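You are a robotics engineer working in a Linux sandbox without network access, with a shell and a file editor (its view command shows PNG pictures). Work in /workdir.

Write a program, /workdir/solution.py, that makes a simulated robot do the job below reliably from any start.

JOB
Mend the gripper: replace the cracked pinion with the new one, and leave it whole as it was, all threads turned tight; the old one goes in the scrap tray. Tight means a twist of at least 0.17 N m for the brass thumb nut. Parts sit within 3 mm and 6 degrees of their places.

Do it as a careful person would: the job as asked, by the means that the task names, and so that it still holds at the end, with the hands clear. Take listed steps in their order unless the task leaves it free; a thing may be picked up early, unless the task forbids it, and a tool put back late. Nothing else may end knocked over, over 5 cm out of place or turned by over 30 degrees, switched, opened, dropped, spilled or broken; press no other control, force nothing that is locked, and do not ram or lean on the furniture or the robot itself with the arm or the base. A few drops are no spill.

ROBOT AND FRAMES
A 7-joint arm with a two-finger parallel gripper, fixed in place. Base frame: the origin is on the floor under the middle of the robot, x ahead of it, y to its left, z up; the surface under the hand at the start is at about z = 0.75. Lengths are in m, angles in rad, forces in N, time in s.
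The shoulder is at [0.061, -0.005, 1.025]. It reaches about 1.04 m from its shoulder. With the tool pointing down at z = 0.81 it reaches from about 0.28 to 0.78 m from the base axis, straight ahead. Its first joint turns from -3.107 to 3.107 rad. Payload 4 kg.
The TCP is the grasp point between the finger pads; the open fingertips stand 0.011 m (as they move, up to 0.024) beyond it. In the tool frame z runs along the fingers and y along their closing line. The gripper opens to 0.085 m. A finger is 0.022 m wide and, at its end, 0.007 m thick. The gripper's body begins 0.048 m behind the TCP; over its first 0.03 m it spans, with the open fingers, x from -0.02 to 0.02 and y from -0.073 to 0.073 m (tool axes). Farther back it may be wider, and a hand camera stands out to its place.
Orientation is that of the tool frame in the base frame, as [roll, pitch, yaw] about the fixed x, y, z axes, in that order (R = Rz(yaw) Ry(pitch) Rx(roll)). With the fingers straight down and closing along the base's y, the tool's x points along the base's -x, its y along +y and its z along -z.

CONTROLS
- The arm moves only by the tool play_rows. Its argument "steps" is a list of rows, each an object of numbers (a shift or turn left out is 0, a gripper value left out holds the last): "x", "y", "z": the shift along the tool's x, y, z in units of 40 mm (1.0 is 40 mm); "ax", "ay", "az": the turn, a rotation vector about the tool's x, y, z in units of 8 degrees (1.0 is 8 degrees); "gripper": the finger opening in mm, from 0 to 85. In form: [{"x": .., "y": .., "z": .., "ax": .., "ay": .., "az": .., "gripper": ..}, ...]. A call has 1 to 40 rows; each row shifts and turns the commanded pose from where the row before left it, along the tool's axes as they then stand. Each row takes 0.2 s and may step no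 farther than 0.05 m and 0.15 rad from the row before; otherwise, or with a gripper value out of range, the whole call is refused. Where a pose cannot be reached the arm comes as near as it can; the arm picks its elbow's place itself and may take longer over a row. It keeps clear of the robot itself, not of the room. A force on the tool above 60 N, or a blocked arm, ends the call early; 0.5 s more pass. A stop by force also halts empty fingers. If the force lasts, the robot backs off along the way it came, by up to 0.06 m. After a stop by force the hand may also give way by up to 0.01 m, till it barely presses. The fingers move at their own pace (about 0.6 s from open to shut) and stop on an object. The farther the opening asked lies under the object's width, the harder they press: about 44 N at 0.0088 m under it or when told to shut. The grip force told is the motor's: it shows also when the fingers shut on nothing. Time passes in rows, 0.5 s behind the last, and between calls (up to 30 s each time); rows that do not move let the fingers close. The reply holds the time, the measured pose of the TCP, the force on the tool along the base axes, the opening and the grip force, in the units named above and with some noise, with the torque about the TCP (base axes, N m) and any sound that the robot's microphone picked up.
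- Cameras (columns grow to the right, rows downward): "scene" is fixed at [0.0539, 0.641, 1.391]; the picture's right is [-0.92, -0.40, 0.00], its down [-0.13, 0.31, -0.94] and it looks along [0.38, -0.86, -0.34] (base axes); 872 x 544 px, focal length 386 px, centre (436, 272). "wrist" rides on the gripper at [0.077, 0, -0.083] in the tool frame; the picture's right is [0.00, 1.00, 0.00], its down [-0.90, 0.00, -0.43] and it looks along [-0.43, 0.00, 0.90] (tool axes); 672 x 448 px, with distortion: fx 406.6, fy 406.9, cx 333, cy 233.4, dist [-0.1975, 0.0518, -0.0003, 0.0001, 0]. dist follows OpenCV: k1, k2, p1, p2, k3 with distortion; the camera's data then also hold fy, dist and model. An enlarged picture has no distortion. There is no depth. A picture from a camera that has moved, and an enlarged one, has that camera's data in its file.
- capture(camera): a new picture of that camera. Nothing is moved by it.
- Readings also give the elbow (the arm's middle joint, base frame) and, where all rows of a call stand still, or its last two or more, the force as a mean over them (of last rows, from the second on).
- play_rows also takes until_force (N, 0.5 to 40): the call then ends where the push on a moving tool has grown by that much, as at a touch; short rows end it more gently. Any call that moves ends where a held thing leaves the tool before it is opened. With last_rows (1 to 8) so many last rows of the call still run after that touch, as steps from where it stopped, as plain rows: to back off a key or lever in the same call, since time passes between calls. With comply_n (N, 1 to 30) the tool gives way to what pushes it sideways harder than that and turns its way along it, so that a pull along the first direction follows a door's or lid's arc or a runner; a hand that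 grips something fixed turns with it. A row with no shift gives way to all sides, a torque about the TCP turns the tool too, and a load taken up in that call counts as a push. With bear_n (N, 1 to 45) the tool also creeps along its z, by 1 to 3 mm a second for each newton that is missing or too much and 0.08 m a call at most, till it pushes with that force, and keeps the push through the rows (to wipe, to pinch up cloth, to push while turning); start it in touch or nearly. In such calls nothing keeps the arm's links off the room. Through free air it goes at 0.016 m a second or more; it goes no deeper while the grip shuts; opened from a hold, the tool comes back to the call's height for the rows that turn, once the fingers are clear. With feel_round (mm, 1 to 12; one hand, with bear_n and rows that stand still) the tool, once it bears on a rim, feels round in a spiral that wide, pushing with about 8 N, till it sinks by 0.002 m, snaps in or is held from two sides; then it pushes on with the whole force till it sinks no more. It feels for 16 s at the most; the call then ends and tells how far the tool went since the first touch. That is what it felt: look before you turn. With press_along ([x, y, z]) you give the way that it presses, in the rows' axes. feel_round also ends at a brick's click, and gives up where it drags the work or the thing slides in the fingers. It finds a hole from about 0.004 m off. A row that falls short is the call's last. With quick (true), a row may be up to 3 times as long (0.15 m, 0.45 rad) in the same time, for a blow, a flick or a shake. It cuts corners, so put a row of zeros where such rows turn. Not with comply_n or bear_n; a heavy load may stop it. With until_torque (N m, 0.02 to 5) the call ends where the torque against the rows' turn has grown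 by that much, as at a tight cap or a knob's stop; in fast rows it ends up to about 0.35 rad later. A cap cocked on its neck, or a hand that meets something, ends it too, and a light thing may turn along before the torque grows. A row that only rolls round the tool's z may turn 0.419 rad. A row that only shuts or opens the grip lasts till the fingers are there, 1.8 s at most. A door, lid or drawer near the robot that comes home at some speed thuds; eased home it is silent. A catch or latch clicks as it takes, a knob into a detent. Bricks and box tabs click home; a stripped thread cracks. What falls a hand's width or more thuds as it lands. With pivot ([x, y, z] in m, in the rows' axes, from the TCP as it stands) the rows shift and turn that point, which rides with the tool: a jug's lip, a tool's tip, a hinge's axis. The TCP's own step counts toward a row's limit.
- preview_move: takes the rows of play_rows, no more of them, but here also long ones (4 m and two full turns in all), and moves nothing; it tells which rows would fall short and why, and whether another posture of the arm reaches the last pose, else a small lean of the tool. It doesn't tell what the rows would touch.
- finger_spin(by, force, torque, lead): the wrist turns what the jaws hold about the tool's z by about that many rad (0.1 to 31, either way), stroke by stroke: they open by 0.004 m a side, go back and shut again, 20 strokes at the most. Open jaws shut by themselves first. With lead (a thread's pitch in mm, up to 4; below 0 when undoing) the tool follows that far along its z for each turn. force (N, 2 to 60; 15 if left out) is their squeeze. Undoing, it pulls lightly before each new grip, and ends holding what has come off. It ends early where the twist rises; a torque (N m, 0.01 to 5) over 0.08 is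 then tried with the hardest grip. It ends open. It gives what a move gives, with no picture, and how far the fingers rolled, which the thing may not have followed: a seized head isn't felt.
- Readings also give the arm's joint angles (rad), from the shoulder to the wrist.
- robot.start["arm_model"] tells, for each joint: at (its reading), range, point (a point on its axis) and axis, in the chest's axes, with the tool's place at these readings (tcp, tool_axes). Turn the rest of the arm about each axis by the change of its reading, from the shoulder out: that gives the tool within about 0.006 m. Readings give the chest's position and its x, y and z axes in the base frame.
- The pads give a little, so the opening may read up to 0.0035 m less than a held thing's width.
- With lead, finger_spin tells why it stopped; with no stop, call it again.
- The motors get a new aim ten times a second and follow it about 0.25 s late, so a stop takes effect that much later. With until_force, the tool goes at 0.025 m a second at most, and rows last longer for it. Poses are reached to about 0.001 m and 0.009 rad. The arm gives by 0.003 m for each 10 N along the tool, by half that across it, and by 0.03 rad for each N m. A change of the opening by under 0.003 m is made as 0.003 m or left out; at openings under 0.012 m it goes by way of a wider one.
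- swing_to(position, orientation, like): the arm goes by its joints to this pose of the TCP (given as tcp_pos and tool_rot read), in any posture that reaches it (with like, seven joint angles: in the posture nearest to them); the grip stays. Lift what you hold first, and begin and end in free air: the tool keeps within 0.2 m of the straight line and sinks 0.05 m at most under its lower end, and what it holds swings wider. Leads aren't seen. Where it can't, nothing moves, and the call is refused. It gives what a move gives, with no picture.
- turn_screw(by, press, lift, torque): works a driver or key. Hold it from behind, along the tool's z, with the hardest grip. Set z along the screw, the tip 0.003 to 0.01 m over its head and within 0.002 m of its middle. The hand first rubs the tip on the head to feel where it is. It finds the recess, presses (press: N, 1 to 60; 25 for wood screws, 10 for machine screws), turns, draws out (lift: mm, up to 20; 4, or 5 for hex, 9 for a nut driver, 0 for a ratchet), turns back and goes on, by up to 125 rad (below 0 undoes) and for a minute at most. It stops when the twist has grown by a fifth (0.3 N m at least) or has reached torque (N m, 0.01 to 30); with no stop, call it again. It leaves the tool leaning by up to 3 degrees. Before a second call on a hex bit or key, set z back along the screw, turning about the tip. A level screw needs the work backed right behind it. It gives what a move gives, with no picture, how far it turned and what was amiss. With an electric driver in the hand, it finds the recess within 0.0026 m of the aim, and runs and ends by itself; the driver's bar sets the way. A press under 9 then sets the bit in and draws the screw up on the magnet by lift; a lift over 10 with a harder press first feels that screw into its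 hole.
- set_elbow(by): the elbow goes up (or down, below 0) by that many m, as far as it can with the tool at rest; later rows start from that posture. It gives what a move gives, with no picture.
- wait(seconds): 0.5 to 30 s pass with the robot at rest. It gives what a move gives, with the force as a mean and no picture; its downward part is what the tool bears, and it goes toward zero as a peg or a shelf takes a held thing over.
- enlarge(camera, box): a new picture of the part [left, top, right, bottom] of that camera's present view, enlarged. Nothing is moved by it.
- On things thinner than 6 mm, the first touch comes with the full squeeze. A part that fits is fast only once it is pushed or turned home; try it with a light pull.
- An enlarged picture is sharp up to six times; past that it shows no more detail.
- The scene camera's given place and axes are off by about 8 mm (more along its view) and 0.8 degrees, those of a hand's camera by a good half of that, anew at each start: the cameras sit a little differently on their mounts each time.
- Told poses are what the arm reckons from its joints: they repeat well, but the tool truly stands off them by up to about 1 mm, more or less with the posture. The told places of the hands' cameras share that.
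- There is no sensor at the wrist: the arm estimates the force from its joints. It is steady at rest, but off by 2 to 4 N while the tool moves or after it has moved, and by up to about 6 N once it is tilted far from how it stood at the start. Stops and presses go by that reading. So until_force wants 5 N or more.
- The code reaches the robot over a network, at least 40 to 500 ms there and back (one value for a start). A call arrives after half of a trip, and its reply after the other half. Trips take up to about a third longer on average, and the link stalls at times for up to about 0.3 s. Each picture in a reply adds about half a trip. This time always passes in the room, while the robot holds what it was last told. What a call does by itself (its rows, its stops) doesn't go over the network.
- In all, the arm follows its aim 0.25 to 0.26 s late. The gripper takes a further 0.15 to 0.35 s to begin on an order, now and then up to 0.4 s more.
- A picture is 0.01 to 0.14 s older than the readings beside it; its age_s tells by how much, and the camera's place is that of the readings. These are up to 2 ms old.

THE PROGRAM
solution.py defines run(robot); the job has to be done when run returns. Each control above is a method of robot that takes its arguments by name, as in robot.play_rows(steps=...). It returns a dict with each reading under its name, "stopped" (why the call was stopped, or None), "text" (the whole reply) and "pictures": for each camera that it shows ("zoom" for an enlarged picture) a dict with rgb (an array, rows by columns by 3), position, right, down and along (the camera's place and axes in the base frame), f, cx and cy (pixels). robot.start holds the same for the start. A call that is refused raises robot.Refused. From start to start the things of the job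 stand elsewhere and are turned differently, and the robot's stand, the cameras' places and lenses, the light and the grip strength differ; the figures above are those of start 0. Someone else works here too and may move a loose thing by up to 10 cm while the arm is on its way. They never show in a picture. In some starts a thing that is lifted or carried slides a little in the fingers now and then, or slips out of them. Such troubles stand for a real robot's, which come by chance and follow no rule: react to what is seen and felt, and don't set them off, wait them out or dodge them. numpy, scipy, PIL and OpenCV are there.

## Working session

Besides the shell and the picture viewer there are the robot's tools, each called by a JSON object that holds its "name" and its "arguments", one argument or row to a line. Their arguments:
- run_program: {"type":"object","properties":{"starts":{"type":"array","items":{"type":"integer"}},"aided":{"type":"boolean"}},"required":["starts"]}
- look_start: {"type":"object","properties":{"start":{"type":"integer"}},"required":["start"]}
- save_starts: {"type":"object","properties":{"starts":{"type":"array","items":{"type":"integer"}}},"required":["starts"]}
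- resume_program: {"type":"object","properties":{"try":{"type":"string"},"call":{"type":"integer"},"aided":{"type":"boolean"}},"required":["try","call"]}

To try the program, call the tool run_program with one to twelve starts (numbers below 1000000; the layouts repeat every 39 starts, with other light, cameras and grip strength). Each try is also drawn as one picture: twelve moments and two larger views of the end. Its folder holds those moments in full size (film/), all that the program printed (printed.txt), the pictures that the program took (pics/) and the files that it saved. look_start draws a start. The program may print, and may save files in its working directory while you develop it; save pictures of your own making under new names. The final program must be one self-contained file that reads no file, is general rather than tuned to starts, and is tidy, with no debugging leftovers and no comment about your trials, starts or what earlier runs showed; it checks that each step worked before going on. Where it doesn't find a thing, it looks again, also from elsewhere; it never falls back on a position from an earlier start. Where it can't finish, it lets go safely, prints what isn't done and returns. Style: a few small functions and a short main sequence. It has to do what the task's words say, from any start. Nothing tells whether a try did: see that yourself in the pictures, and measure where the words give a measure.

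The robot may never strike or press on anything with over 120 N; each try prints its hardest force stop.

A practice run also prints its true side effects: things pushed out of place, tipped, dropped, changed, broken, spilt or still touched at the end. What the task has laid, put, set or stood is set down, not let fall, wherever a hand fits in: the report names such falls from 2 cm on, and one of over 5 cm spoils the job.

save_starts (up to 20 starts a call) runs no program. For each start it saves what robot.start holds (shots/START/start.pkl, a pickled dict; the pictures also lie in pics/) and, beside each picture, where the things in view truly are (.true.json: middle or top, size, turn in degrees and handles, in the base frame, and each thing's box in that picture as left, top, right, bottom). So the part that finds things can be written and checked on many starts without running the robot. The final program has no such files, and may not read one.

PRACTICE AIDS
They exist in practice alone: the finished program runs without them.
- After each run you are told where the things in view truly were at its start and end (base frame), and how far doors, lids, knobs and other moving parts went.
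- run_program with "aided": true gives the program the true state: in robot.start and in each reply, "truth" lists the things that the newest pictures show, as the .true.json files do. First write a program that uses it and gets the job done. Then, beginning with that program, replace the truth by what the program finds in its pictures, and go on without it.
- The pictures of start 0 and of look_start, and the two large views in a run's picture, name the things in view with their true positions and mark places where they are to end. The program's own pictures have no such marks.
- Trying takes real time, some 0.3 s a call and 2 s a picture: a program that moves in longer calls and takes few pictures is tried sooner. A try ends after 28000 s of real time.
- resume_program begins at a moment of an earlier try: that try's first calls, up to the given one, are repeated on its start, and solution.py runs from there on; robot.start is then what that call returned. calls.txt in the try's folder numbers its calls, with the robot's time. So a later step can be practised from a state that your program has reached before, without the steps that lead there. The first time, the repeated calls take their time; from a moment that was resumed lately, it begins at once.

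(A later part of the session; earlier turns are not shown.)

{"name": "run_program", "arguments": {
  "starts": [0,3,5,6,9,13,15,16,20,30,32,38],
  "aided": true
}}

```text
start 0: the program ran to its end; ended at 121 s after 73 calls; force stops 0; side effects: none; picture: runs/011_start0/film.png
truly, at the start (base frame, m): new pinion middle [0.466, -0.409, 0.761], turned 53.0 degrees; gripper cover middle [0.541, -0.315, 0.834], turned -135.0 degrees; gripper finger middle [0.515, -0.341, 0.861], turned -135.0 degrees; brass thumb nut middle [0.598, -0.258, 0.832], turned -135.0 degrees; gripper finger middle [0.567, -0.289, 0.861], turned 45.0 degrees; brass thumb nut middle [0.484, -0.371, 0.832], turned -135.0 degrees; scrap tray top [0.312, -0.483, 0.754], turned -141.0 degrees
truly, at the end (base frame, m): jaw rack middle [0.529, -0.314, 0.823], turned -135.0 degrees; new pinion middle [0.466, -0.409, 0.761], turned 53.0 degrees; gripper cover middle [0.541, -0.315, 0.834], turned -135.0 degrees; gripper finger middle [0.515, -0.341, 0.861], turned -135.0 degrees; brass thumb nut middle [0.598, -0.258, 0.832], turned -135.0 degrees; gripper finger middle [0.567, -0.289, 0.861], turned 45.0 degrees; brass thumb nut middle [0.484, -0.371, 0.832], turned -150.0 degrees; scrap tray top [0.312, -0.483, 0.754], turned -141.0 degrees; scrap tray middle [0.312, -0.483, 0.763], turned -141.0 degrees; leaflet middle [0.76, -0.434, 0.883], turned -156.0 degrees
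3.6 [ 484.1 -371.5  851.6] e [-0.33  0.07  0.2 ] [   0.29    3.97 -293.81] F [-0.2, 0.3, 2.9] T [0.36, 0.21, -0.02] op 0.0244 44.2 q7 -1.759 ['mean force: [-0.59, 0.34, 2.28]']
tw 96.0 [ 484.2 -371.5  851.6] e [-0.23  0.07  0.2 ] [   1.14    4.56 -308.81] F [1.4, -0.3, 1.5] T [-0.01, -0.01, -0.05] op 0.0244 43.8 q7 -1.773 ['mean force: [1.31, -0.11, 1.83]']
tw 98.3 [ 484.  -371.6  851.5] e [-0.43 -0.03  0.1 ] [   0.61    5.37 -334.81] F [1.1, -1.6, 1.7] T [0.33, 0.13, 0.0] op 0.0244 43.8 q7 -1.794 ['mean force: [0.5, -0.3, 2.19]']
tw 100.7 [ 484.1 -371.6  851.5] e [-0.33 -0.03  0.1 ] [   1.24    4.54 -352.81] F [0.3, 0.3, 2.5] T [0.05, -0.08, -0.01] op 0.0244 43.7 q7 -1.808 ['mean force: [1.07, -0.59, 1.9]']
tw 103.1 [ 483.9 -371.6  851.4] e [-0.53 -0.03  0.  ] [   1.87    3.69 -380.81] F [0.4, -1.6, 1.9] T [0.42, 0.16, -0.09] op 0.0241 44.3 q7 -1.831 ['mean force: [-0.38, -0.23, 2.47]']
tw 105.5 [ 483.9 -371.7  851.4] e [-0.53 -0.13  0.  ] [   3.86    6.19 -398.81] F [-1.2, 3.1, 3.5] T [0.27, 0.28, -0.02] op 0.0241 43.5 q7 -1.847 ['mean force: [-1.11, 2.61, 2.88]']
tw 107.9 [ 483.8 -371.6  851.5] e [-0.63 -0.03  0.1 ] [  -1.85    3.6  -416.81] F [1.3, -0.2, 1.5] T [0.33, 0.46, -0.22] op 0.0241 44.0 q7 -1.864 ['mean force: [0.62, 0.3, 1.93]']
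tw 110.3 [ 483.7 -371.7  851.4] e [-0.73 -0.13  0.  ] [   1.44    4.49 -439.81] F [-1.7, 3.0, 0.6] T [0.04, 0.13, -0.07] op 0.0241 43.9 q7 -1.881 ['mean force: [-1.29, 2.68, 1.29]']
tw 112.7 [ 483.8 -371.7  851.4] e [-0.63 -0.13  0.  ] [   2.13    7.26 -458.82] F [-1.8, 2.6, 0.5] T [0.37, 0.27, -0.05] op 0.0241 43.5 q7 -1.899 ['mean force: [-2.46, 3.52, 1.37]']
tw 115.0 [ 483.8 -371.7  851.4] e [-0.63 -0.13  0.  ] [   5.69    3.45 -481.8 ] F [-3.1, 2.8, 1.4] T [0.4, 0.29, 0.05] op 0.0235 43.7 q7 -1.913 ['mean force: [-3.12, 2.86, 1.11]']
tw 117.4 [ 483.9 -371.6  851.3] e [-0.53 -0.03 -0.1 ] [   4.87    2.88 -502.8 ] F [-3.9, 3.6, 2.3] T [0.11, -0.01, 0.18] op 0.0235 43.4 q7 -1.932 ['mean force: [-3.36, 2.69, 1.09]']
grip40 118.6 [ 484.3 -371.6  851.3] e [-0.13 -0.03 -0.1 ] [   1.39    0.82 -502.81] F [-0.1, -0.8, 1.4] T [0.16, -0.03, -0.06] op 0.0409 0.0 q7 -1.934 ['mean force: [-1.33, 0.99, 1.18]']
go 119.8 [ 484.6 -371.7  930.2] e [ 0.17 -0.13  0.2 ] [  -0.     -1.17 -504.81] F [-0.2, -0.7, 0.5] T [0.2, 0.12, -0.05] op 0.0409 0.1 q7 -1.958 
    brass thumb nut [0.598, -0.258, 0.832] [0.024, 0.024, 0.015] -135.0 0 [0.824, 0.839]
    brass thumb nut [0.484, -0.371, 0.832] [0.024, 0.024, 0.015] -150.0 0 [0.824, 0.839]

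start 3: the program ran to its end; ended at 61 s after 43 calls; force stops 0; side effects: none; picture: runs/011_start3/film.png
truly, at the start (base frame, m): new pinion middle [0.382, -0.447, 0.761], turned 16.0 degrees; gripper cover middle [0.506, -0.35, 0.834], turned -135.0 degrees; gripper finger middle [0.479, -0.376, 0.861], turned -135.0 degrees; brass thumb nut middle [0.562, -0.294, 0.832], turned -135.0 degrees; gripper finger middle [0.532, -0.324, 0.861], turned 45.0 degrees; brass thumb nut middle [0.449, -0.407, 0.832], turned -135.0 degrees; scrap tray top [0.236, -0.472, 0.754], turned -175.0 degrees
truly, at the end (base frame, m): jaw rack middle [0.493, -0.35, 0.823], turned -135.0 degrees; new pinion middle [0.382, -0.447, 0.761], turned 16.0 degrees; gripper cover middle [0.506, -0.35, 0.834], turned -135.0 degrees; gripper finger middle [0.479, -0.376, 0.861], turned -135.0 degrees; brass thumb nut middle [0.562, -0.294, 0.832], turned -135.0 degrees; gripper finger middle [0.532, -0.324, 0.861], turned 45.0 degrees; brass thumb nut middle [0.449, -0.407, 0.832], turned -135.0 degrees; scrap tray top [0.236, -0.472, 0.754], turned -175.0 degrees; leaflet middle [0.698, -0.487, 0.883], turned -149.0 degrees; scrap tray middle [0.236, -0.472, 0.763], turned -175.0 degrees
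swing 7.6 [ 576.1  -18.  1091.9] e [ 0.03  0.62 -0.12] [ 0.53 -0.02 -3.68] F [-0.1, -0.6, -0.2] T [0.12, 0.07, 0.12] op 0.0851 0.0 q7 -0.08 
[-0.276, 0.197, -0.295, 1.597, 0.093, 0.911, -0.08]
go 10.8 [ 481.9  -43.7 1082.1] e [-0.35 -0.3   0.08] [ 2.64 -8.31  0.11] F [1.5, -0.1, 0.1] T [0.11, 0.12, 0.02] op 0.0851 0.1 q7 -1.115 
go 14.3 [ 623.2 -185.  1082. ] e [-0.47 -0.17 -0.02] [ 1.72 -0.31  1.08] F [-1.0, 1.4, -0.2] T [-0.23, -0.09, 0.15] op 0.0851 0.0 q7 -0.726 
go 17.8 [ 482.  -326.  1082.7] e [-0.25  0.25  0.68] [ 0.1  -5.76  2.38] F [0.2, 1.7, 1.4] T [-0.08, 0.22, -0.02] op 0.0851 0.1 q7 -0.223 
go 21.2 [ 340.8 -468.2 1081.9] e [-0.03 -0.53 -0.12] [-0.4  -2.43  1.09] F [0.2, 2.3, 0.1] T [-0.33, 0.0, -0.03] op 0.0851 0.1 q7 0.386 
go 24.7 [ 198.5 -325.9 1082.1] e [-0.9   0.35  0.08] [-2.52 -4.55 -0.91] F [1.5, -0.3, -0.2] T [0.02, 0.14, -0.06] op 0.0851 0.0 q7 0.712 
go 29.6 [ 449.8 -406.3  930.6] e [0.37 0.27 0.6 ] [1.12 1.13 3.19] F [0.7, 0.4, 0.3] T [-0.1, 0.22, -0.05] op 0.0851 0.0 q7 -1.539 
go 32.1 [ 483.8 -371.5  930.2] e [-0.99 -0.29  0.2 ] [-1.7   3.95  1.19] F [0.7, 1.0, -0.5] T [-0.1, 0.22, -0.01] op 0.0851 0.1 q7 -1.641 
go 36.8 [ 448.5 -407.3  930.6] e [-0.93 -0.73  0.6 ] [-0.99 -1.83  1.4 ] F [1.1, 0.6, 0.7] T [-0.02, 0.36, -0.06] op 0.0851 0.1 q7 -0.157 
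go 41.5 [ 413.4 -442.4  930.3] e [-0.68 -0.48  0.3 ] [-2.54  0.29 -3.4 ] F [0.4, 1.4, 0.2] T [-0.09, 0.23, 0.08] op 0.0851 0.1 q7 1.309 
go 45.1 [ 562.9 -293.   929.5] e [ 0.33  0.43 -0.5 ] [-3.81  3.26 -5.4 ] F [-0.5, 0.8, 0.7] T [-0.14, -0.06, 0.01] op 0.0851 0.1 q7 0.974 
go 47.7 [ 527.  -328.6  930.6] e [-0.21  0.19  0.6 ] [-2.54  0.29 -5.4 ] F [1.8, 0.0, -0.4] T [0.03, 0.45, -0.01] op 0.0851 0.1 q7 1.037 
go 52.4 [ 562.2 -293.6  930.9] e [-0.37 -0.17  0.9 ] [ 1.83 -1.83 -1.6 ] F [0.2, -0.3, -0.8] T [0.16, 0.1, -0.13] op 0.0851 0.1 q7 -0.428 
go 57.0 [ 598.6 -258.5  931.2] e [ 0.68 -0.42  1.2 ] [ 0.99 -3.25 -3.81] F [1.0, 0.1, 1.6] T [0.0, 0.17, -0.01] op 0.0851 0.1 q7 -1.902 
go 60.7 [ 448.9 -407.   930.6] e [-0.53 -0.43  0.6 ] [ 2.54 -3.12  0.19] F [1.9, 0.9, -0.6] T [-0.02, 0.3, 0.03] op 0.0403 0.1 q7 -1.539

start 5: the program ran to its end; ended at 58 s after 43 calls; force stops 0; side effects: none; picture: runs/011_start5/film.png
truly, at the start (base frame, m): new pinion middle [0.413, -0.201, 0.761], turned -122.0 degrees; gripper cover middle [0.612, -0.244, 0.834], turned -135.0 degrees; gripper finger middle [0.585, -0.27, 0.861], turned -135.0 degrees; brass thumb nut middle [0.668, -0.187, 0.832], turned -135.0 degrees; gripper finger middle [0.638, -0.218, 0.861], turned 45.0 degrees; brass thumb nut middle [0.555, -0.301, 0.832], turned -135.0 degrees; scrap tray top [0.465, -0.325, 0.754], turned 14.0 degrees
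truly, at the end (base frame, m): jaw rack middle [0.599, -0.244, 0.823], turned -135.0 degrees; new pinion middle [0.413, -0.201, 0.761], turned -122.0 degrees; gripper cover middle [0.612, -0.244, 0.834], turned -135.0 degrees; gripper finger middle [0.585, -0.27, 0.861], turned -135.0 degrees; brass thumb nut middle [0.668, -0.187, 0.832], turned -135.0 degrees; gripper finger middle [0.638, -0.218, 0.861], turned 45.0 degrees; brass thumb nut middle [0.555, -0.301, 0.832], turned -135.0 degrees; scrap tray top [0.465, -0.325, 0.754], turned 14.0 degrees; scrap tray middle [0.465, -0.325, 0.763], turned 14.0 degrees; leaflet middle [0.658, -0.488, 0.883], turned -133.0 degrees
swing 7.9 [ 576.1   21.6 1091.8] e [ 0.15 -0.23 -0.22] [-1.35 -2.06 -0.96] F [1.4, 0.3, -0.5] T [-0.28, 0.06, 0.04] op 0.0851 0.1 q7 -0.063 
[-0.162, 0.194, -0.25, 1.599, 0.079, 0.909, -0.063]
go 11.1 [ 588.5   62.3 1081.5] e [ 0.25 -0.3  -0.52] [ 2.29 -2.3  -2.06] F [0.5, -1.0, -0.6] T [-0.04, -0.12, 0.01] op 0.0851 0.0 q7 -1.229 
go 14.3 [ 730.   -79.5 1082.4] e [ 0.33 -0.67  0.38] [ 2.43  0.4  -0.92] F [-1.0, -0.3, -2.8] T [-0.37, -0.25, 0.11] op 0.0851 0.0 q7 -0.827 
go 17.6 [ 587.7 -220.2 1081.9] e [-0.55  0.05 -0.12] [ 0.88 -3.71  0.95] F [0.1, -0.3, -2.9] T [-0.22, -0.24, -0.01] op 0.0851 0.0 q7 -0.565 
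go 20.8 [ 446.1 -361.3 1082.5] e [-0.73  0.37  0.48] [ 1.65 -1.66  0.51] F [-1.5, 1.1, -1.4] T [-0.44, -0.41, -0.03] op 0.0851 0.0 q7 -0.01 
go 24.6 [ 305.3 -220.2 1082.4] e [-0.1   0.05  0.38] [-1.04 -1.79  0.65] F [0.3, 0.8, -0.2] T [-0.15, -0.13, -0.1] op 0.0851 0.0 q7 -0.173 
go 29.1 [ 555.4 -301.3  929.7] e [-0.03 -0.73 -0.3 ] [-2.54  0.29 -2.8 ] F [0.1, 0.2, -0.2] T [-0.21, 0.06, 0.09] op 0.0851 0.0 q7 -1.751 
go 31.2 [ 590.3 -265.9  930.3] e [-0.49 -0.69  0.3 ] [-5.37 -1.12 -1.8 ] F [0.3, 0.7, 0.1] T [-0.24, -0.12, 0.0] op 0.0851 0.2 q7 -1.833 
go 35.7 [ 555.4 -300.6  930. ] e [-0.03 -0.03  0.  ] [-2.54  2.54  2.4 ] F [-1.0, 0.2, -0.5] T [0.02, -0.09, -0.04] op 0.0851 0.0 q7 -0.346 
go 40.1 [ 519.5 -335.8  930.4] e [-0.58  0.12  0.4 ] [-0.29  5.37  1.59] F [0.6, -0.1, -1.8] T [-0.07, -0.02, -0.07] op 0.0851 0.0 q7 1.131 
go 43.5 [ 669.1 -188.6  930. ] e [ 0.53 -1.17  0.  ] [-3.1   6.79 -3.41] F [-0.6, -0.7, -1.8] T [-0.05, -0.11, 0.1] op 0.0851 0.1 q7 0.869 
go 45.8 [ 633.4 -223.   930.1] e [ 0.19 -0.21  0.1 ] [-0.29  2.54  0.6 ] F [1.2, 0.8, 0.3] T [-0.11, 0.26, 0.02] op 0.0851 0.1 q7 0.915 
go 50.3 [ 669.1 -187.7  930.4] e [ 0.53 -0.27  0.4 ] [ 1.    3.25 -3.6 ] F [-0.4, -0.1, -3.1] T [-0.19, -0.15, -0.01] op 0.0851 0.1 q7 -0.585 
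go 54.8 [ 704.3 -152.4  930.3] e [ 0.38 -0.32  0.3 ] [ 1.13  1.12 -2.81] F [-0.3, 0.6, -0.4] T [-0.27, -0.14, -0.05] op 0.0851 0.1 q7 -2.1 
go 58.2 [ 554.9 -300.8  929.8] e [-0.53 -0.23 -0.2 ] [-0.42 -0.42  0.19] F [0.8, 1.8, -0.7] T [-0.32, 0.08, 0.09] op 0.0403 0.0 q7 -1.78

start 6: the program ran to its end; ended at 62 s after 43 calls; force stops 0; side effects: none; picture: runs/011_start6/film.png
truly, at the start (base frame, m): new pinion middle [0.545, -0.485, 0.761], turned 58.0 degrees; gripper cover middle [0.506, -0.35, 0.834], turned -135.0 degrees; gripper finger middle [0.479, -0.376, 0.861], turned -135.0 degrees; brass thumb nut middle [0.562, -0.293, 0.832], turned -135.0 degrees; gripper finger middle [0.532, -0.324, 0.861], turned 45.0 degrees; brass thumb nut middle [0.449, -0.407, 0.832], turned -135.0 degrees; scrap tray top [0.254, -0.488, 0.754], turned -124.0 degrees; scrap tray middle [0.254, -0.488, 0.763], turned -124.0 degrees
truly, at the end (base frame, m): jaw rack middle [0.493, -0.35, 0.823], turned -135.0 degrees; new pinion middle [0.545, -0.485, 0.761], turned 58.0 degrees; gripper cover middle [0.506, -0.35, 0.834], turned -135.0 degrees; gripper finger middle [0.479, -0.376, 0.861], turned -135.0 degrees; brass thumb nut middle [0.562, -0.293, 0.832], turned -135.0 degrees; gripper finger middle [0.532, -0.324, 0.861], turned 45.0 degrees; brass thumb nut middle [0.449, -0.407, 0.832], turned -135.0 degrees; scrap tray top [0.254, -0.488, 0.754], turned -124.0 degrees; scrap tray middle [0.254, -0.488, 0.763], turned -124.0 degrees; leaflet middle [0.664, -0.616, 0.883], turned -132.0 degrees
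swing 7.3 [ 407.6 -381.3 1091.7] e [-0.54  0.11 -0.32] [ 3.93  1.63 -1.34] F [-1.9, 1.7, -1.7] T [-0.12, -0.26, 0.13] op 0.0851 0.1 q7 -0.044 
[-0.99, 0.19, -0.188, 1.597, 0.054, 0.915, -0.044]
go 11.5 [ 482.   -43.  1081.5] e [-0.25  0.4  -0.52] [-0.4  -2.43  0.09] F [-1.6, 0.7, -1.6] T [0.01, -0.2, 0.08] op 0.0851 0.1 q7 -1.148 
go 15.5 [ 623.9 -183.7 1082.8] e [0.23 1.13 0.78] [ 2.29 -2.29  1.94] F [-1.4, 0.3, -1.9] T [0.08, -0.22, 0.01] op 0.0851 0.0 q7 -0.852 
go 19.6 [ 483.1 -326.3 1081.7] e [ 0.85 -0.05 -0.32] [-3.71  0.87  1.85] F [-2.2, 0.7, -2.1] T [-0.04, -0.26, 0.16] op 0.0851 0.1 q7 -0.367 
go 22.9 [ 341.4 -467.4 1082.5] e [0.57 0.27 0.48] [-1.03 -1.79  3.65] F [-1.4, 2.6, -0.5] T [-0.27, -0.15, -0.01] op 0.0851 0.1 q7 0.251 
go 26.3 [ 198.9 -326.1 1082.5] e [-0.5   0.15  0.48] [-3.84 -1.82  0.71] F [-0.5, 0.7, -2.7] T [-0.07, -0.1, 0.03] op 0.0851 0.0 q7 0.833 
go 32.0 [ 449.1 -407.   931. ] e [-0.33 -0.43  1.  ] [1.12 3.96 3.19] F [-1.0, 0.2, 0.1] T [0.01, -0.08, 0.0] op 0.0851 0.0 q7 -1.662 
go 34.3 [ 484.5 -371.2  930.9] e [-0.29  0.01  0.9 ] [-1.    6.07  2.19] F [-0.9, -0.5, 0.0] T [0.07, -0.16, 0.04] op 0.0851 0.1 q7 -1.749 
go 38.8 [ 448.9 -406.8  930.3] e [-0.53 -0.23  0.3 ] [ 2.54 -2.54  3.4 ] F [0.3, 1.2, 0.3] T [-0.18, -0.05, 0.07] op 0.0851 0.0 q7 -0.267 
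go 43.2 [ 413.5 -442.7  931. ] e [-0.58 -0.78  1.  ] [-0.42 -1.83  3.6 ] F [0.2, 0.9, 0.4] T [-0.01, -0.06, 0.02] op 0.0851 0.0 q7 1.223 
go 46.8 [ 562.7 -293.5  930. ] e [ 0.13 -0.07  0.  ] [-2.54  0.29 -0.4 ] F [-0.6, -0.3, 1.0] T [0.09, -0.13, -0.05] op 0.0851 0.0 q7 0.88 
go 49.1 [ 526.7 -328.5  930.6] e [-0.51  0.29  0.6 ] [ 0.29 -2.54  1.6 ] F [-1.3, 0.9, 0.2] T [-0.07, -0.26, 0.04] op 0.0851 0.1 q7 0.951 
go 53.5 [ 562.2 -294.   930.3] e [-0.37 -0.57  0.3 ] [ 4.66  0.99 -3.61] F [-0.8, -0.8, 0.1] T [0.14, -0.14, 0.09] op 0.0851 0.0 q7 -0.534 
go 58.0 [ 597.7 -258.9  930.8] e [-0.22 -0.82  0.8 ] [-0.29  2.54 -1.81] F [-1.0, -0.4, 0.5] T [0.11, -0.2, 0.01] op 0.0851 0.0 q7 -2.011 
go 61.5 [ 449.6 -406.8  930.6] e [ 0.17 -0.23  0.6 ] [-0.29 -0.29  3.19] F [-0.3, -0.2, 0.7] T [0.0, -0.11, -0.04] op 0.0403 0.1 q7 -1.658

start 9: the program ran to its end; ended at 68 s after 43 calls; force stops 0; side effects: none; picture: runs/011_start9/film.png
truly, at the start (base frame, m): new pinion middle [0.618, -0.456, 0.761], turned -135.0 degrees; gripper cover middle [0.647, -0.35, 0.834], turned -135.0 degrees; gripper finger middle [0.621, -0.376, 0.861], turned -135.0 degrees; brass thumb nut middle [0.704, -0.293, 0.832], turned -135.0 degrees; gripper finger middle [0.673, -0.324, 0.861], turned 45.0 degrees; brass thumb nut middle [0.59, -0.407, 0.832], turned -135.0 degrees; scrap tray top [0.464, -0.471, 0.754], turned 19.0 degrees
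truly, at the end (base frame, m): jaw rack middle [0.635, -0.35, 0.823], turned -135.0 degrees; new pinion middle [0.618, -0.456, 0.761], turned -135.0 degrees; gripper cover middle [0.647, -0.35, 0.834], turned -135.0 degrees; gripper finger middle [0.621, -0.376, 0.861], turned -135.0 degrees; brass thumb nut middle [0.704, -0.293, 0.832], turned -135.0 degrees; gripper finger middle [0.673, -0.324, 0.861], turned 45.0 degrees; brass thumb nut middle [0.59, -0.407, 0.832], turned -135.0 degrees; scrap tray top [0.464, -0.471, 0.754], turned 19.0 degrees; leaflet middle [0.829, -0.578, 0.883], turned -130.0 degrees; scrap tray middle [0.464, -0.471, 0.763], turned 19.0 degrees
swing 7.7 [ 575.9  -27.7 1091.8] e [ 0.23 -0.2  -0.22] [ 3.24 -0.18 -1.17] F [-1.2, -0.5, 1.2] T [0.14, -0.06, 0.13] op 0.0852 0.1 q7 -0.056 
[-0.258, 0.194, -0.244, 1.599, 0.07, 0.909, -0.056]
go 11.4 [ 623.2  -43.  1082.5] e [-0.05  0.4   0.48] [ 0.4   2.43 -0.29] F [-2.3, 1.1, 0.5] T [-0.07, -0.27, 0.18] op 0.0852 0.0 q7 -1.03 
go 15.2 [ 764.1 -185.5 1082.1] e [-0.57 -0.67  0.08] [ 2.52  4.55 -2.28] F [0.1, 1.8, 0.2] T [-0.08, 0.05, 0.0] op 0.0852 0.1 q7 -0.658 
go 19.9 [ 622.9 -326.1 1081.9] e [-0.35  0.15 -0.12] [ 0.4   2.43 -2.29] F [1.5, 1.4, -0.5] T [-0.16, 0.19, -0.02] op 0.0852 0.1 q7 -0.431 
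go 24.0 [ 482.  -467.8 1081.9] e [ 0.17 -0.13 -0.12] [-1.02  1.02 -1.29] F [1.5, 1.2, 1.1] T [-0.1, 0.22, -0.02] op 0.0852 0.1 q7 0.005 
go 28.7 [ 340.4 -326.5 1081.6] e [-0.   -0.25 -0.42] [-0.26  0.26 -0.78] F [0.9, 0.4, -0.2] T [0.04, 0.02, -0.03] op 0.0852 0.1 q7 0.15 
go 34.6 [ 589.8 -407.1  931.4] e [-0.63 -0.53  1.4 ] [2.53 2.55 5.19] F [-0.3, -0.1, 1.1] T [-0.06, -0.03, -0.01] op 0.0852 0.1 q7 -1.662 
go 37.5 [ 625.  -371.1  929.7] e [-0.79  0.11 -0.3 ] [1.12 6.78 3.18] F [1.5, -0.7, 0.2] T [0.11, 0.23, 0.13] op 0.0852 0.1 q7 -1.738 
go 42.6 [ 589.9 -406.8  930.9] e [-0.53 -0.23  0.9 ] [-0.42  0.42  0.4 ] F [1.7, 3.2, -0.8] T [-0.34, 0.33, 0.12] op 0.0852 0.1 q7 -0.175 
go 47.6 [ 554.8 -442.8  930.7] e [-0.28 -0.88  0.7 ] [ 0.42  0.42 -1.4 ] F [0.2, 0.3, -0.1] T [0.04, 0.05, 0.15] op 0.0852 0.0 q7 1.396 
go 52.6 [ 701.4 -292.5  930. ] e [-2.17  0.93  0.  ] [-3.26 -6.07 -5.4 ] F [-0.3, 2.2, 1.0] T [-0.24, -0.07, 0.03] op 0.0852 0.0 q7 1.192 
go 55.8 [ 668.  -329.5  930.4] e [-0.21 -0.71  0.4 ] [-1.7   1.13 -1.4 ] F [-0.5, 0.8, -0.8] T [-0.1, -0.04, 0.07] op 0.0852 0.1 q7 1.201 
go 61.9 [ 701.3 -292.2  930.3] e [-2.27  1.23  0.3 ] [-6.08 -3.82 -1.61] F [-1.9, -0.3, 0.6] T [0.02, -0.3, -0.08] op 0.0852 0.1 q7 -0.36 
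go 64.6 [ 701.5 -292.6  930.5] e [-37.42 -34.52   0.5 ] [  -7.77   -1.76 1569.19] F [-1.9, 0.7, -0.9] T [-0.1, -0.31, 0.05] op 0.0852 0.0 q7 -0.358 ['out of reach, approached as far as the arm can: row 1 (row 1: joint 4 at its end (1 is at the shoulder); short by 0.005 m and 0.122 rad)']
go 68.3 [ 702.5 -294.3  929.6] e [112.07 112.27  -0.4 ] [ -13.33   -1.76 1569.18] F [-1.2, -0.1, 0.0] T [0.04, -0.07, 0.18] op 0.0404 0.1 q7 -0.356 ['out of reach, approached as far as the arm can: row 1 (row 1: joint 4 at its end (1 is at the shoulder); short by 0.024 m and 0.0 rad)']

start 13: the program ran to its end; ended at 72 s after 43 calls; force stops 0; side effects: none; picture: runs/011_start13/film.png
truly, at the start (base frame, m): new pinion middle [0.591, -0.111, 0.761], turned -139.0 degrees; gripper cover middle [0.576, -0.279, 0.834], turned -135.0 degrees; gripper finger middle [0.55, -0.306, 0.861], turned -135.0 degrees; brass thumb nut middle [0.633, -0.223, 0.832], turned -135.0 degrees; gripper finger middle [0.602, -0.253, 0.861], turned 45.0 degrees; brass thumb nut middle [0.52, -0.336, 0.832], turned -135.0 degrees; scrap tray top [0.312, -0.527, 0.754], turned -162.0 degrees
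truly, at the end (base frame, m): jaw rack middle [0.564, -0.279, 0.823], turned -135.0 degrees; new pinion middle [0.591, -0.111, 0.761], turned -139.0 degrees; gripper cover middle [0.576, -0.279, 0.834], turned -135.0 degrees; gripper finger middle [0.55, -0.306, 0.861], turned -135.0 degrees; brass thumb nut middle [0.633, -0.223, 0.832], turned -135.0 degrees; gripper finger middle [0.602, -0.253, 0.861], turned 45.0 degrees; brass thumb nut middle [0.52, -0.336, 0.832], turned -135.0 degrees; scrap tray top [0.312, -0.527, 0.754], turned -162.0 degrees; leaflet middle [0.728, -0.412, 0.883], turned -140.0 degrees; scrap tray middle [0.312, -0.527, 0.763], turned -162.0 degrees
swing 8.2 [ 572.9  -62.3 1092. ] e [ 0.25 -0.14 -0.02] [-1.9  -3.8   2.98] F [-0.6, 0.1, 0.5] T [-0.13, 0.06, 0.12] op 0.0851 0.1 q7 -0.063 
[-0.353, 0.194, -0.279, 1.6, 0.084, 0.906, -0.063]
go 12.3 [ 552.2   27.5 1082.7] e [-0.05 -0.1   0.68] [ 0.87 -3.71 -0.05] F [0.5, 0.8, 0.8] T [-0.21, 0.13, -0.04] op 0.0851 0.1 q7 -1.21 
go 16.6 [ 694.1 -114.  1081.7] e [ 0.43 -0.17 -0.32] [2.43 0.4  1.08] F [-0.3, 1.7, 1.0] T [-0.48, 0.01, -0.01] op 0.0851 0.2 q7 -0.787 
go 20.7 [ 552.3 -254.6 1081.9] e [ 0.05  0.65 -0.12] [ 2.29 -2.29  1.94] F [-0.1, 1.2, 1.4] T [-0.18, 0.03, -0.11] op 0.0851 0.0 q7 -0.45 
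go 24.9 [ 410.1 -397.9 1082.1] e [-0.73 -1.23  0.08] [ 2.29 -2.29  1.94] F [0.5, 0.7, 1.0] T [-0.2, 0.21, -0.05] op 0.0851 0.2 q7 0.159 
go 29.9 [ 268.7 -255.3 1081.9] e [-0.7  -0.05 -0.12] [-0.4  -2.43  1.09] F [0.1, 0.7, 1.4] T [-0.13, 0.07, 0.0] op 0.0851 0.1 q7 0.264 
go 35.5 [ 519.1 -336.1  930.5] e [-0.33 -0.53  0.5 ] [ 1.13  1.13 -1.81] F [-0.4, -0.5, 1.9] T [-0.03, -0.13, 0.06] op 0.0851 0.0 q7 -1.784 
go 38.6 [ 554.6 -300.6  929.8] e [-0.19 -0.39 -0.2 ] [-2.54  1.7   2.2 ] F [-1.3, -0.3, 0.2] T [0.04, -0.18, -0.01] op 0.0851 0.1 q7 -1.88 
go 44.0 [ 519.1 -336.3  930.6] e [-0.33 -0.73  0.6 ] [0.99 3.25 5.4 ] F [0.3, 1.2, 0.1] T [-0.08, 0.09, -0.05] op 0.0851 0.1 q7 -0.387 
go 49.4 [ 483.5 -371.1  930.2] e [-0.58 -0.18  0.2 ] [ 1.   -1.83  1.6 ] F [1.8, 1.6, 0.3] T [-0.15, 0.35, 0.07] op 0.0851 0.0 q7 1.084 
go 53.8 [ 632.2 -223.6  929.6] e [-0.37 -1.17 -0.4 ] [-0.99  1.83 -3.4 ] F [0.1, -0.4, -0.5] T [-0.02, -0.04, -0.06] op 0.0851 0.0 q7 0.815 
go 57.0 [ 596.9 -257.9  929.8] e [-0.31 -0.11 -0.2 ] [ 0.99 -3.25 -0.4 ] F [0.6, 0.9, 0.6] T [-0.03, -0.05, 0.02] op 0.0851 0.1 q7 0.855 
go 62.4 [ 632.1 -223.7  930.2] e [-0.47 -1.27  0.2 ] [-1.12  1.13 -5.6 ] F [-0.9, -0.8, 0.0] T [-0.11, -0.28, 0.08] op 0.0851 0.1 q7 -0.635 
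go 67.8 [ 668.  -188.   929.9] e [ 0.08 -0.92 -0.1 ] [ 0.29  0.29 -3.81] F [0.1, -0.8, -0.2] T [0.0, -0.23, 0.07] op 0.0851 0.1 q7 -2.122 
go 72.2 [ 519.3 -336.1  930.6] e [-0.13 -0.53  0.6 ] [0.29 0.29 0.19] F [0.9, 0.8, -0.1] T [-0.16, -0.04, -0.11] op 0.0405 0.1 q7 -1.81

start 15: the program ran to its end; ended at 55 s after 43 calls; force stops 0; side effects: none; picture: runs/011_start15/film.png
truly, at the start (base frame, m): new pinion middle [0.74, 0.101, 0.761], turned 5.0 degrees; gripper cover middle [0.705, 0.21, 0.834], turned -90.0 degrees; gripper finger middle [0.705, 0.173, 0.861], turned -90.0 degrees; brass thumb nut middle [0.705, 0.29, 0.832], turned -90.0 degrees; gripper finger middle [0.705, 0.247, 0.861], turned 90.0 degrees; brass thumb nut middle [0.705, 0.13, 0.832], turned -90.0 degrees; scrap tray top [0.745, -0.161, 0.754], turned -95.0 degrees
truly, at the end (base frame, m): jaw rack middle [0.696, 0.202, 0.823], turned -90.0 degrees; new pinion middle [0.74, 0.101, 0.761], turned 5.0 degrees; gripper cover middle [0.705, 0.21, 0.834], turned -90.0 degrees; gripper finger middle [0.705, 0.173, 0.861], turned -90.0 degrees; brass thumb nut middle [0.705, 0.29, 0.832], turned -90.0 degrees; gripper finger middle [0.705, 0.247, 0.861], turned 90.0 degrees; brass thumb nut middle [0.705, 0.13, 0.832], turned -90.0 degrees; scrap tray top [0.745, -0.161, 0.754], turned -95.0 degrees; leaflet middle [0.965, 0.075, 0.883], turned -84.0 degrees
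swing 7.7 [ 576.3    9.4 1092. ] e [-0.02  0.09 -0.02] [-1.47  1.98 -2.71] F [1.2, -1.6, -1.6] T [0.25, 0.06, 0.03] op 0.0852 0.1 q7 -0.056 
[-0.152, 0.192, -0.208, 1.597, 0.066, 0.915, -0.056]
go 12.2 [ 471.1  410.  1082.4] e [-0.31 -0.    0.38] [-3.24  0.01 -5.55] F [0.2, -1.7, -1.2] T [0.34, -0.5, 0.07] op 0.0852 0.1 q7 -1.197 
go 15.3 [ 671.4  410.2 1082. ] e [-0.01  0.2  -0.02] [ 0.54  5.   -1.75] F [0.7, -1.0, -0.2] T [0.05, -0.17, -0.1] op 0.0852 0.0 q7 -0.757 
go 18.4 [ 671.4  209.8 1082.4] e [-0.01 -0.2   0.38] [ 1.44 -0.   -1.31] F [1.5, 0.4, -1.0] T [-0.13, 0.11, -0.11] op 0.0852 0.1 q7 -0.627 
go 21.5 [ 670.9    9.4 1082.6] e [-0.51 -0.6   0.58] [ 1.44 -0.   -1.31] F [0.8, -0.3, -0.8] T [0.03, 0.09, -0.21] op 0.0852 0.0 q7 -0.223 
go 24.6 [ 471.1    9.6 1081.9] e [-0.31 -0.4  -0.12] [ 0.53 -2.   -2.74] F [1.9, -0.8, -1.0] T [0.21, 0.14, -0.1] op 0.0852 0.2 q7 0.01 
go 29.4 [704.6 129.7 929.9] e [-0.4 -0.3 -0.1] [-0.    1.59  1.8 ] F [1.1, -1.1, -1.7] T [0.32, -0.06, 0.04] op 0.0852 0.1 q7 -1.805 
go 31.5 [705.3 179.1 929.9] e [ 0.3 -0.9 -0.1] [-4.   0.4  1.8] F [0.0, -1.6, -1.4] T [0.23, -0.26, -0.04] op 0.0852 0.2 q7 -1.871 
go 35.8 [704.8 129.1 930.4] e [-0.2 -0.9  0.4] [ 1.59 -3.    0.  ] F [0.6, 0.4, -1.2] T [-0.11, 0.05, -0.11] op 0.0852 0.0 q7 -0.323 
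go 40.0 [705.5  79.  930.3] e [ 0.5 -1.   0.3] [-1.    0.59  2.2 ] F [-0.2, 1.1, -0.5] T [-0.06, 0.0, -0.04] op 0.0852 0.0 q7 1.225 
go 43.4 [703.4 288.2 930. ] e [-1.6 -1.8  0. ] [ 4.99 -5.6  -1.81] F [0.2, -0.8, 0.9] T [0.32, -0.06, -0.05] op 0.0852 0.0 q7 1.136 
go 45.7 [705.3 239.8 930.4] e [ 0.3 -0.2  0.4] [-2.    0.59 -1.8 ] F [1.7, -0.2, 0.7] T [0.06, 0.19, -0.05] op 0.0852 0.1 q7 1.1 
go 50.9 [703.1 288.8 929.4] e [-1.9 -1.2 -0.6] [ 0.41 -7.    0.  ] F [-0.1, -1.1, -0.2] T [0.27, -0.22, -0.09] op 0.0852 0.0 q7 -0.431 
go 52.7 [703.1 288.6 929.6] e [ -1.9 -51.4  -0.4] [  -5.96   -5.04 1572.79] F [-0.1, -1.0, -0.1] T [0.27, -0.22, -0.09] op 0.0852 0.0 q7 -0.429 ['out of reach, approached as far as the arm can: row 1 (row 1: joint 4 at its end (1 is at the shoulder); short by 0.005 m and 0.122 rad)']
go 55.2 [704.9 288.5 929.4] e [ -0.1 158.5  -0.6] [  -1.88  -12.25 1572.81] F [1.6, 0.3, 0.0] T [0.13, 0.28, 0.0] op 0.0404 0.1 q7 -0.435 ['out of reach, approached as far as the arm can: row 1 (row 1: joint 4 at its end (1 is at the shoulder); short by 0.028 m and 0.0 rad)']

start 16: the program ran to its end; ended at 57 s after 43 calls; force stops 0; side effects: none; picture: runs/011_start16/film.png
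truly, at the start (base frame, m): new pinion middle [0.775, -0.186, 0.761], turned 108.0 degrees; gripper cover middle [0.647, -0.279, 0.834], turned -135.0 degrees; gripper finger middle [0.621, -0.306, 0.861], turned -135.0 degrees; brass thumb nut middle [0.704, -0.223, 0.832], turned -135.0 degrees; gripper finger middle [0.673, -0.253, 0.861], turned 45.0 degrees; brass thumb nut middle [0.59, -0.336, 0.832], turned -135.0 degrees; scrap tray top [0.547, -0.433, 0.754], turned 31.0 degrees
truly, at the end (base frame, m): jaw rack middle [0.635, -0.279, 0.823], turned -135.0 degrees; new pinion middle [0.775, -0.186, 0.761], turned 108.0 degrees; gripper cover middle [0.647, -0.279, 0.834], turned -135.0 degrees; gripper finger middle [0.621, -0.306, 0.861], turned -135.0 degrees; brass thumb nut middle [0.704, -0.223, 0.832], turned -135.0 degrees; gripper finger middle [0.673, -0.253, 0.861], turned 45.0 degrees; brass thumb nut middle [0.59, -0.336, 0.832], turned -135.0 degrees; scrap tray top [0.547, -0.433, 0.754], turned 31.0 degrees; scrap tray middle [0.547, -0.433, 0.763], turned 31.0 degrees; leaflet middle [0.775, -0.538, 0.883], turned -135.0 degrees
swing 7.5 [ 553.5  150.3 1091.8] e [-0.47 -0.26 -0.22] [-1.96  1.49  5.47] F [-2.7, 0.1, -1.1] T [-0.01, -0.34, 0.22] op 0.085 0.1 q7 -0.054 
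[0.087, 0.194, -0.251, 1.597, 0.075, 0.915, -0.054]
go 11.1 [ 623.4   27.3 1083.2] e [ 0.15 -0.3   1.18] [-3.85 -1.81 -2.29] F [-2.2, -0.2, -1.9] T [0.23, -0.17, 0.12] op 0.085 0.0 q7 -1.136 
go 14.2 [ 765.3 -113.9 1082.5] e [ 0.63 -0.07  0.48] [ 3.21  2.45 -1.35] F [-3.0, -0.3, -0.5] T [0.15, -0.4, 0.29] op 0.085 0.0 q7 -0.752 
go 17.4 [ 622.6 -255.5 1081.5] e [-0.65 -0.25 -0.52] [ 3.71 -0.88 -0.06] F [-1.3, -0.2, -1.5] T [0.2, 0.06, 0.02] op 0.085 0.2 q7 -0.518 
go 20.5 [ 482.2 -396.9 1082.6] e [ 0.37 -0.23  0.58] [ 3.57 -3.57  2.81] F [-1.4, 0.2, -1.2] T [0.15, -0.11, 0.02] op 0.085 0.0 q7 -0.038 
go 23.8 [ 340.2 -255.5 1082.3] e [-0.2  -0.25  0.28] [ 2.29 -2.29  1.94] F [-1.7, -1.0, -1.7] T [0.27, -0.12, 0.04] op 0.085 0.1 q7 -0.075 
go 28.2 [ 590.5 -336.2  929.8] e [ 0.07 -0.63 -0.2 ] [-3.25  0.99  2.2 ] F [-1.0, -1.2, -0.8] T [0.15, -0.06, 0.12] op 0.085 0.0 q7 -1.778 
go 30.3 [ 625.6 -300.6  930.2] e [-0.19 -0.39  0.2 ] [-6.08  0.99  3.2 ] F [-1.5, -0.7, -0.4] T [0.33, -0.31, -0.01] op 0.085 0.0 q7 -1.852 
go 34.7 [ 590.5 -336.5  930.9] e [ 0.07 -0.93  0.9 ] [-1.13  3.95  2.4 ] F [-1.3, -0.4, -1.7] T [0.11, -0.21, 0.06] op 0.085 0.1 q7 -0.337 
go 39.0 [ 555.  -371.2  929.9] e [-0.08 -0.28 -0.1 ] [ 2.54 -0.29 -0.4 ] F [-0.3, -1.2, -1.8] T [0.25, -0.01, 0.06] op 0.085 0.0 q7 1.175 
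go 42.4 [ 703.8 -223.1  929.6] e [ 0.23 -0.67 -0.4 ] [-1.7   2.54 -3.4 ] F [-1.0, -1.4, -1.0] T [0.32, -0.14, 0.01] op 0.085 0.1 q7 0.981 
go 44.5 [ 668.9 -257.2  930.6] e [0.69 0.59 0.6 ] [ 0.29 -2.54 -1.4 ] F [-0.4, 0.2, -1.7] T [0.13, -0.08, 0.14] op 0.085 0.1 q7 1.0 
go 48.9 [ 704.  -222.2  929.4] e [ 0.43  0.23 -0.6 ] [-1.7  -1.12 -1.6 ] F [-0.1, -1.4, -1.1] T [0.36, 0.1, -0.02] op 0.085 0.0 q7 -0.541 
go 53.3 [ 738.9 -186.8  929.6] e [-0.02  0.28 -0.4 ] [-2.54 -2.54  3.19] F [-0.1, -2.0, -1.2] T [0.23, -0.04, 0.03] op 0.085 0.0 q7 -2.086 
go 56.8 [ 590.3 -336.   930.6] e [-0.13 -0.43  0.6 ] [0.29 0.29 0.19] F [-0.4, -0.7, -1.7] T [0.16, -0.02, -0.01] op 0.0406 0.0 q7 -1.829

start 20: the program ran to its end; ended at 62 s after 43 calls; force stops 0; side effects: none; picture: runs/011_start20/film.png
truly, at the start (base frame, m): new pinion middle [0.628, -0.491, 0.761], turned 65.0 degrees; gripper cover middle [0.647, -0.35, 0.834], turned -135.0 degrees; gripper finger middle [0.621, -0.376, 0.861], turned -135.0 degrees; brass thumb nut middle [0.704, -0.294, 0.832], turned -135.0 degrees; gripper finger middle [0.673, -0.324, 0.861], turned 45.0 degrees; brass thumb nut middle [0.59, -0.407, 0.832], turned -135.0 degrees; scrap tray top [0.351, -0.466, 0.754], turned -15.0 degrees; scrap tray middle [0.351, -0.466, 0.763], turned -15.0 degrees
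truly, at the end (base frame, m): jaw rack middle [0.635, -0.35, 0.823], turned -135.0 degrees; new pinion middle [0.628, -0.491, 0.761], turned 65.0 degrees; gripper cover middle [0.647, -0.35, 0.834], turned -135.0 degrees; gripper finger middle [0.621, -0.376, 0.861], turned -135.0 degrees; brass thumb nut middle [0.704, -0.294, 0.832], turned -135.0 degrees; gripper finger middle [0.673, -0.324, 0.861], turned 45.0 degrees; brass thumb nut middle [0.59, -0.407, 0.832], turned -135.0 degrees; scrap tray top [0.351, -0.466, 0.754], turned -15.0 degrees; leaflet middle [0.801, -0.567, 0.883], turned -134.0 degrees; scrap tray middle [0.351, -0.466, 0.763], turned -15.0 degrees
swing 5.7 [ 147.7 -509.4 1091.7] e [ 0.42 -0.42 -0.32] [ 6.16 -0.4   0.64] F [-1.2, 0.3, 0.7] T [-0.01, -0.18, 0.18] op 0.0853 0.0 q7 -0.047 
[-1.564, 0.194, -0.195, 1.593, 0.058, 0.918, -0.047]
go 12.5 [ 623.9  -43.5 1081.5] e [ 0.65 -0.1  -0.52] [-1.01  1.02 -8.29] F [-1.3, 0.7, 1.1] T [-0.12, -0.25, 0.16] op 0.0853 0.1 q7 -1.267 
go 16.1 [ 764.8 -184.9 1082.1] e [ 0.13 -0.07  0.08] [ 4.42 -0.19 -4.06] F [-0.7, 0.7, 0.2] T [-0.12, -0.29, 0.12] op 0.0853 0.1 q7 -0.808 
go 19.7 [ 623.5 -326.2 1082.6] e [0.25 0.05 0.58] [ 0.87 -3.71 -4.05] F [-1.9, 0.3, 1.3] T [0.19, -0.22, 0.16] op 0.0853 0.0 q7 -0.691 
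go 23.4 [ 481.4 -467.6 1082.2] e [-0.43  0.07  0.18] [ 0.31 -1.72  1.08] F [-0.6, 0.1, -1.1] T [0.05, -0.15, 0.05] op 0.0853 0.1 q7 -0.326 
go 27.2 [ 340.3 -325.8 1081.4] e [-0.1   0.45 -0.62] [-3.71  0.88 -1.15] F [-0.8, 1.2, -0.2] T [0.04, -0.2, 0.1] op 0.0853 0.0 q7 0.08 
go 32.5 [ 590.4 -407.3  930.8] e [-0.03 -0.73  0.8 ] [ 0.99 -1.84 -3.81] F [-0.3, 0.6, 0.9] T [-0.11, -0.02, 0.09] op 0.0853 0.0 q7 -1.833 
go 35.2 [ 625.2 -371.5  930.3] e [-0.59 -0.29  0.3 ] [ 0.29 -2.54  0.19] F [0.1, 0.3, 1.8] T [-0.03, 0.0, 0.11] op 0.0853 0.0 q7 -1.887 
go 40.1 [ 590.1 -406.4  930.4] e [-0.33  0.17  0.4 ] [ 0.29 -0.29 -3.6 ] F [-0.5, 2.0, 0.1] T [-0.26, -0.01, 0.02] op 0.0853 0.1 q7 -0.33 
go 44.9 [ 554.4 -441.6  930.3] e [-0.68  0.32  0.3 ] [ 5.37  2.54 -0.39] F [-1.2, 0.8, -0.3] T [-0.14, -0.18, 0.03] op 0.0853 0.0 q7 1.258 
go 48.9 [ 701.8 -292.4  929. ] e [-1.77  1.03 -1.  ] [-4.67 -4.65 -3.4 ] F [-1.1, 0.2, 0.4] T [-0.04, -0.27, 0.02] op 0.0853 0.0 q7 1.197 
go 51.7 [ 668.4 -329.   930.2] e [ 0.19 -0.21  0.2 ] [ 1.83 -1.   -3.4 ] F [0.4, 0.2, 0.6] T [0.01, 0.0, 0.01] op 0.0853 0.1 q7 1.14 
go 56.9 [ 701.3 -292.4  929.9] e [-2.27  1.03 -0.1 ] [-1.   -6.08 -1.59] F [-1.0, 0.0, 0.9] T [0.0, -0.14, -0.01] op 0.0853 0.1 q7 -0.374 
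go 59.4 [ 701.3 -292.5  929.9] e [-37.62 -34.42  -0.1 ] [  -5.56   -3.99 1569.2 ] F [-1.0, -0.1, 0.9] T [0.03, -0.13, -0.01] op 0.0853 0.0 q7 -0.372 ['out of reach, approached as far as the arm can: row 1 (row 1: joint 4 at its end (1 is at the shoulder); short by 0.005 m and 0.122 rad)']
go 62.4 [ 702.6 -294.8  929.3] e [112.17 111.77  -0.7 ] [ -12.22   -7.31 1569.21] F [-0.3, -0.1, 0.9] T [0.04, 0.07, 0.0] op 0.0403 0.1 q7 -0.37 ['out of reach, approached as far as the arm can: row 1 (row 1: joint 4 at its end (1 is at the shoulder); short by 0.024 m and 0.0 rad)']

start 30: the program ran to its end; ended at 63 s after 43 calls; force stops 0; side effects: none; picture: runs/011_start30/film.png
truly, at the start (base frame, m): new pinion middle [0.261, -0.378, 0.761], turned -85.0 degrees; gripper cover middle [0.47, -0.385, 0.834], turned -135.0 degrees; gripper finger middle [0.444, -0.412, 0.861], turned -135.0 degrees; brass thumb nut middle [0.527, -0.329, 0.832], turned -135.0 degrees; gripper finger middle [0.496, -0.359, 0.861], turned 45.0 degrees; brass thumb nut middle [0.414, -0.442, 0.832], turned -135.0 degrees; scrap tray top [0.223, -0.644, 0.754], turned -161.0 degrees; leaflet middle [0.592, -0.532, 0.883], turned -147.0 degrees
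truly, at the end (base frame, m): jaw rack middle [0.458, -0.385, 0.823], turned -135.0 degrees; new pinion middle [0.261, -0.378, 0.761], turned -85.0 degrees; gripper cover middle [0.47, -0.385, 0.834], turned -135.0 degrees; gripper finger middle [0.444, -0.412, 0.861], turned -135.0 degrees; brass thumb nut middle [0.527, -0.329, 0.832], turned -135.0 degrees; gripper finger middle [0.496, -0.359, 0.861], turned 45.0 degrees; brass thumb nut middle [0.414, -0.442, 0.832], turned -135.0 degrees; scrap tray top [0.223, -0.644, 0.754], turned -161.0 degrees; leaflet middle [0.592, -0.532, 0.883], turned -147.0 degrees; scrap tray middle [0.223, -0.644, 0.763], turned -161.0 degrees
swing 7.6 [ 509.  -255.3 1091.5] e [-0.05 -0.29 -0.52] [ 0.26 -2.45 -4.85] F [0.1, -1.6, -0.9] T [0.21, -0.07, -0.07] op 0.0851 0.0 q7 -0.065 
[-0.721, 0.194, -0.248, 1.599, 0.075, 0.909, -0.065]
go 11.3 [ 445.9  -78.  1081.8] e [-0.35  0.4  -0.22] [-2.52 -4.55  1.09] F [-0.1, -1.8, 0.0] T [0.21, 0.07, 0.11] op 0.0851 0.0 q7 -0.981 
go 14.9 [ 588.2 -220.5 1081.2] e [ 0.53 -0.67 -0.82] [2.45 3.21 1.14] F [-0.4, -0.6, -1.1] T [-0.01, -0.01, -0.06] op 0.0851 0.1 q7 -0.719 
go 18.5 [ 445.7 -361.1 1082.1] e [-0.55  0.15  0.08] [ 1.02 -1.02  2.08] F [0.6, -0.7, -0.7] T [-0.06, 0.17, -0.03] op 0.0851 0.1 q7 -0.143 
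go 22.0 [ 304.1 -503.6 1081.7] e [-0.73 -0.93 -0.32] [ 1.02 -1.02  2.08] F [-0.4, -0.1, -0.9] T [-0.06, 0.12, -0.07] op 0.0851 0.0 q7 0.421 
go 25.5 [ 162.3 -361.2 1081.6] e [-1.1   0.05 -0.42] [-1.74 -2.5   0.65] F [0.1, -0.7, 0.9] T [0.21, 0.07, -0.08] op 0.0851 0.1 q7 0.939 
go 30.8 [ 413.4 -442.2  929.5] e [-0.03 -0.63 -0.5 ] [-3.12  3.95  2.19] F [0.7, -0.9, -0.7] T [0.06, 0.22, -0.27] op 0.0851 0.1 q7 -1.471 
go 33.5 [ 448.3 -406.2  929.6] e [-0.49  0.01 -0.4 ] [-3.96  3.11  3.2 ] F [0.2, -1.6, -0.2] T [0.11, 0.02, -0.32] op 0.0851 0.2 q7 -1.573 
go 38.3 [ 412.2 -442.1  930.5] e [-1.23 -0.53  0.5 ] [-2.54 -0.29  2.4 ] F [1.0, 0.3, -0.6] T [0.05, 0.14, -0.16] op 0.0851 0.0 q7 -0.087 
go 43.1 [ 377.3 -477.5  930.5] e [-0.78 -0.58  0.5 ] [-1.12  1.7  -1.4 ] F [0.3, -0.2, 0.3] T [-0.01, 0.04, -0.22] op 0.0851 0.1 q7 1.395 
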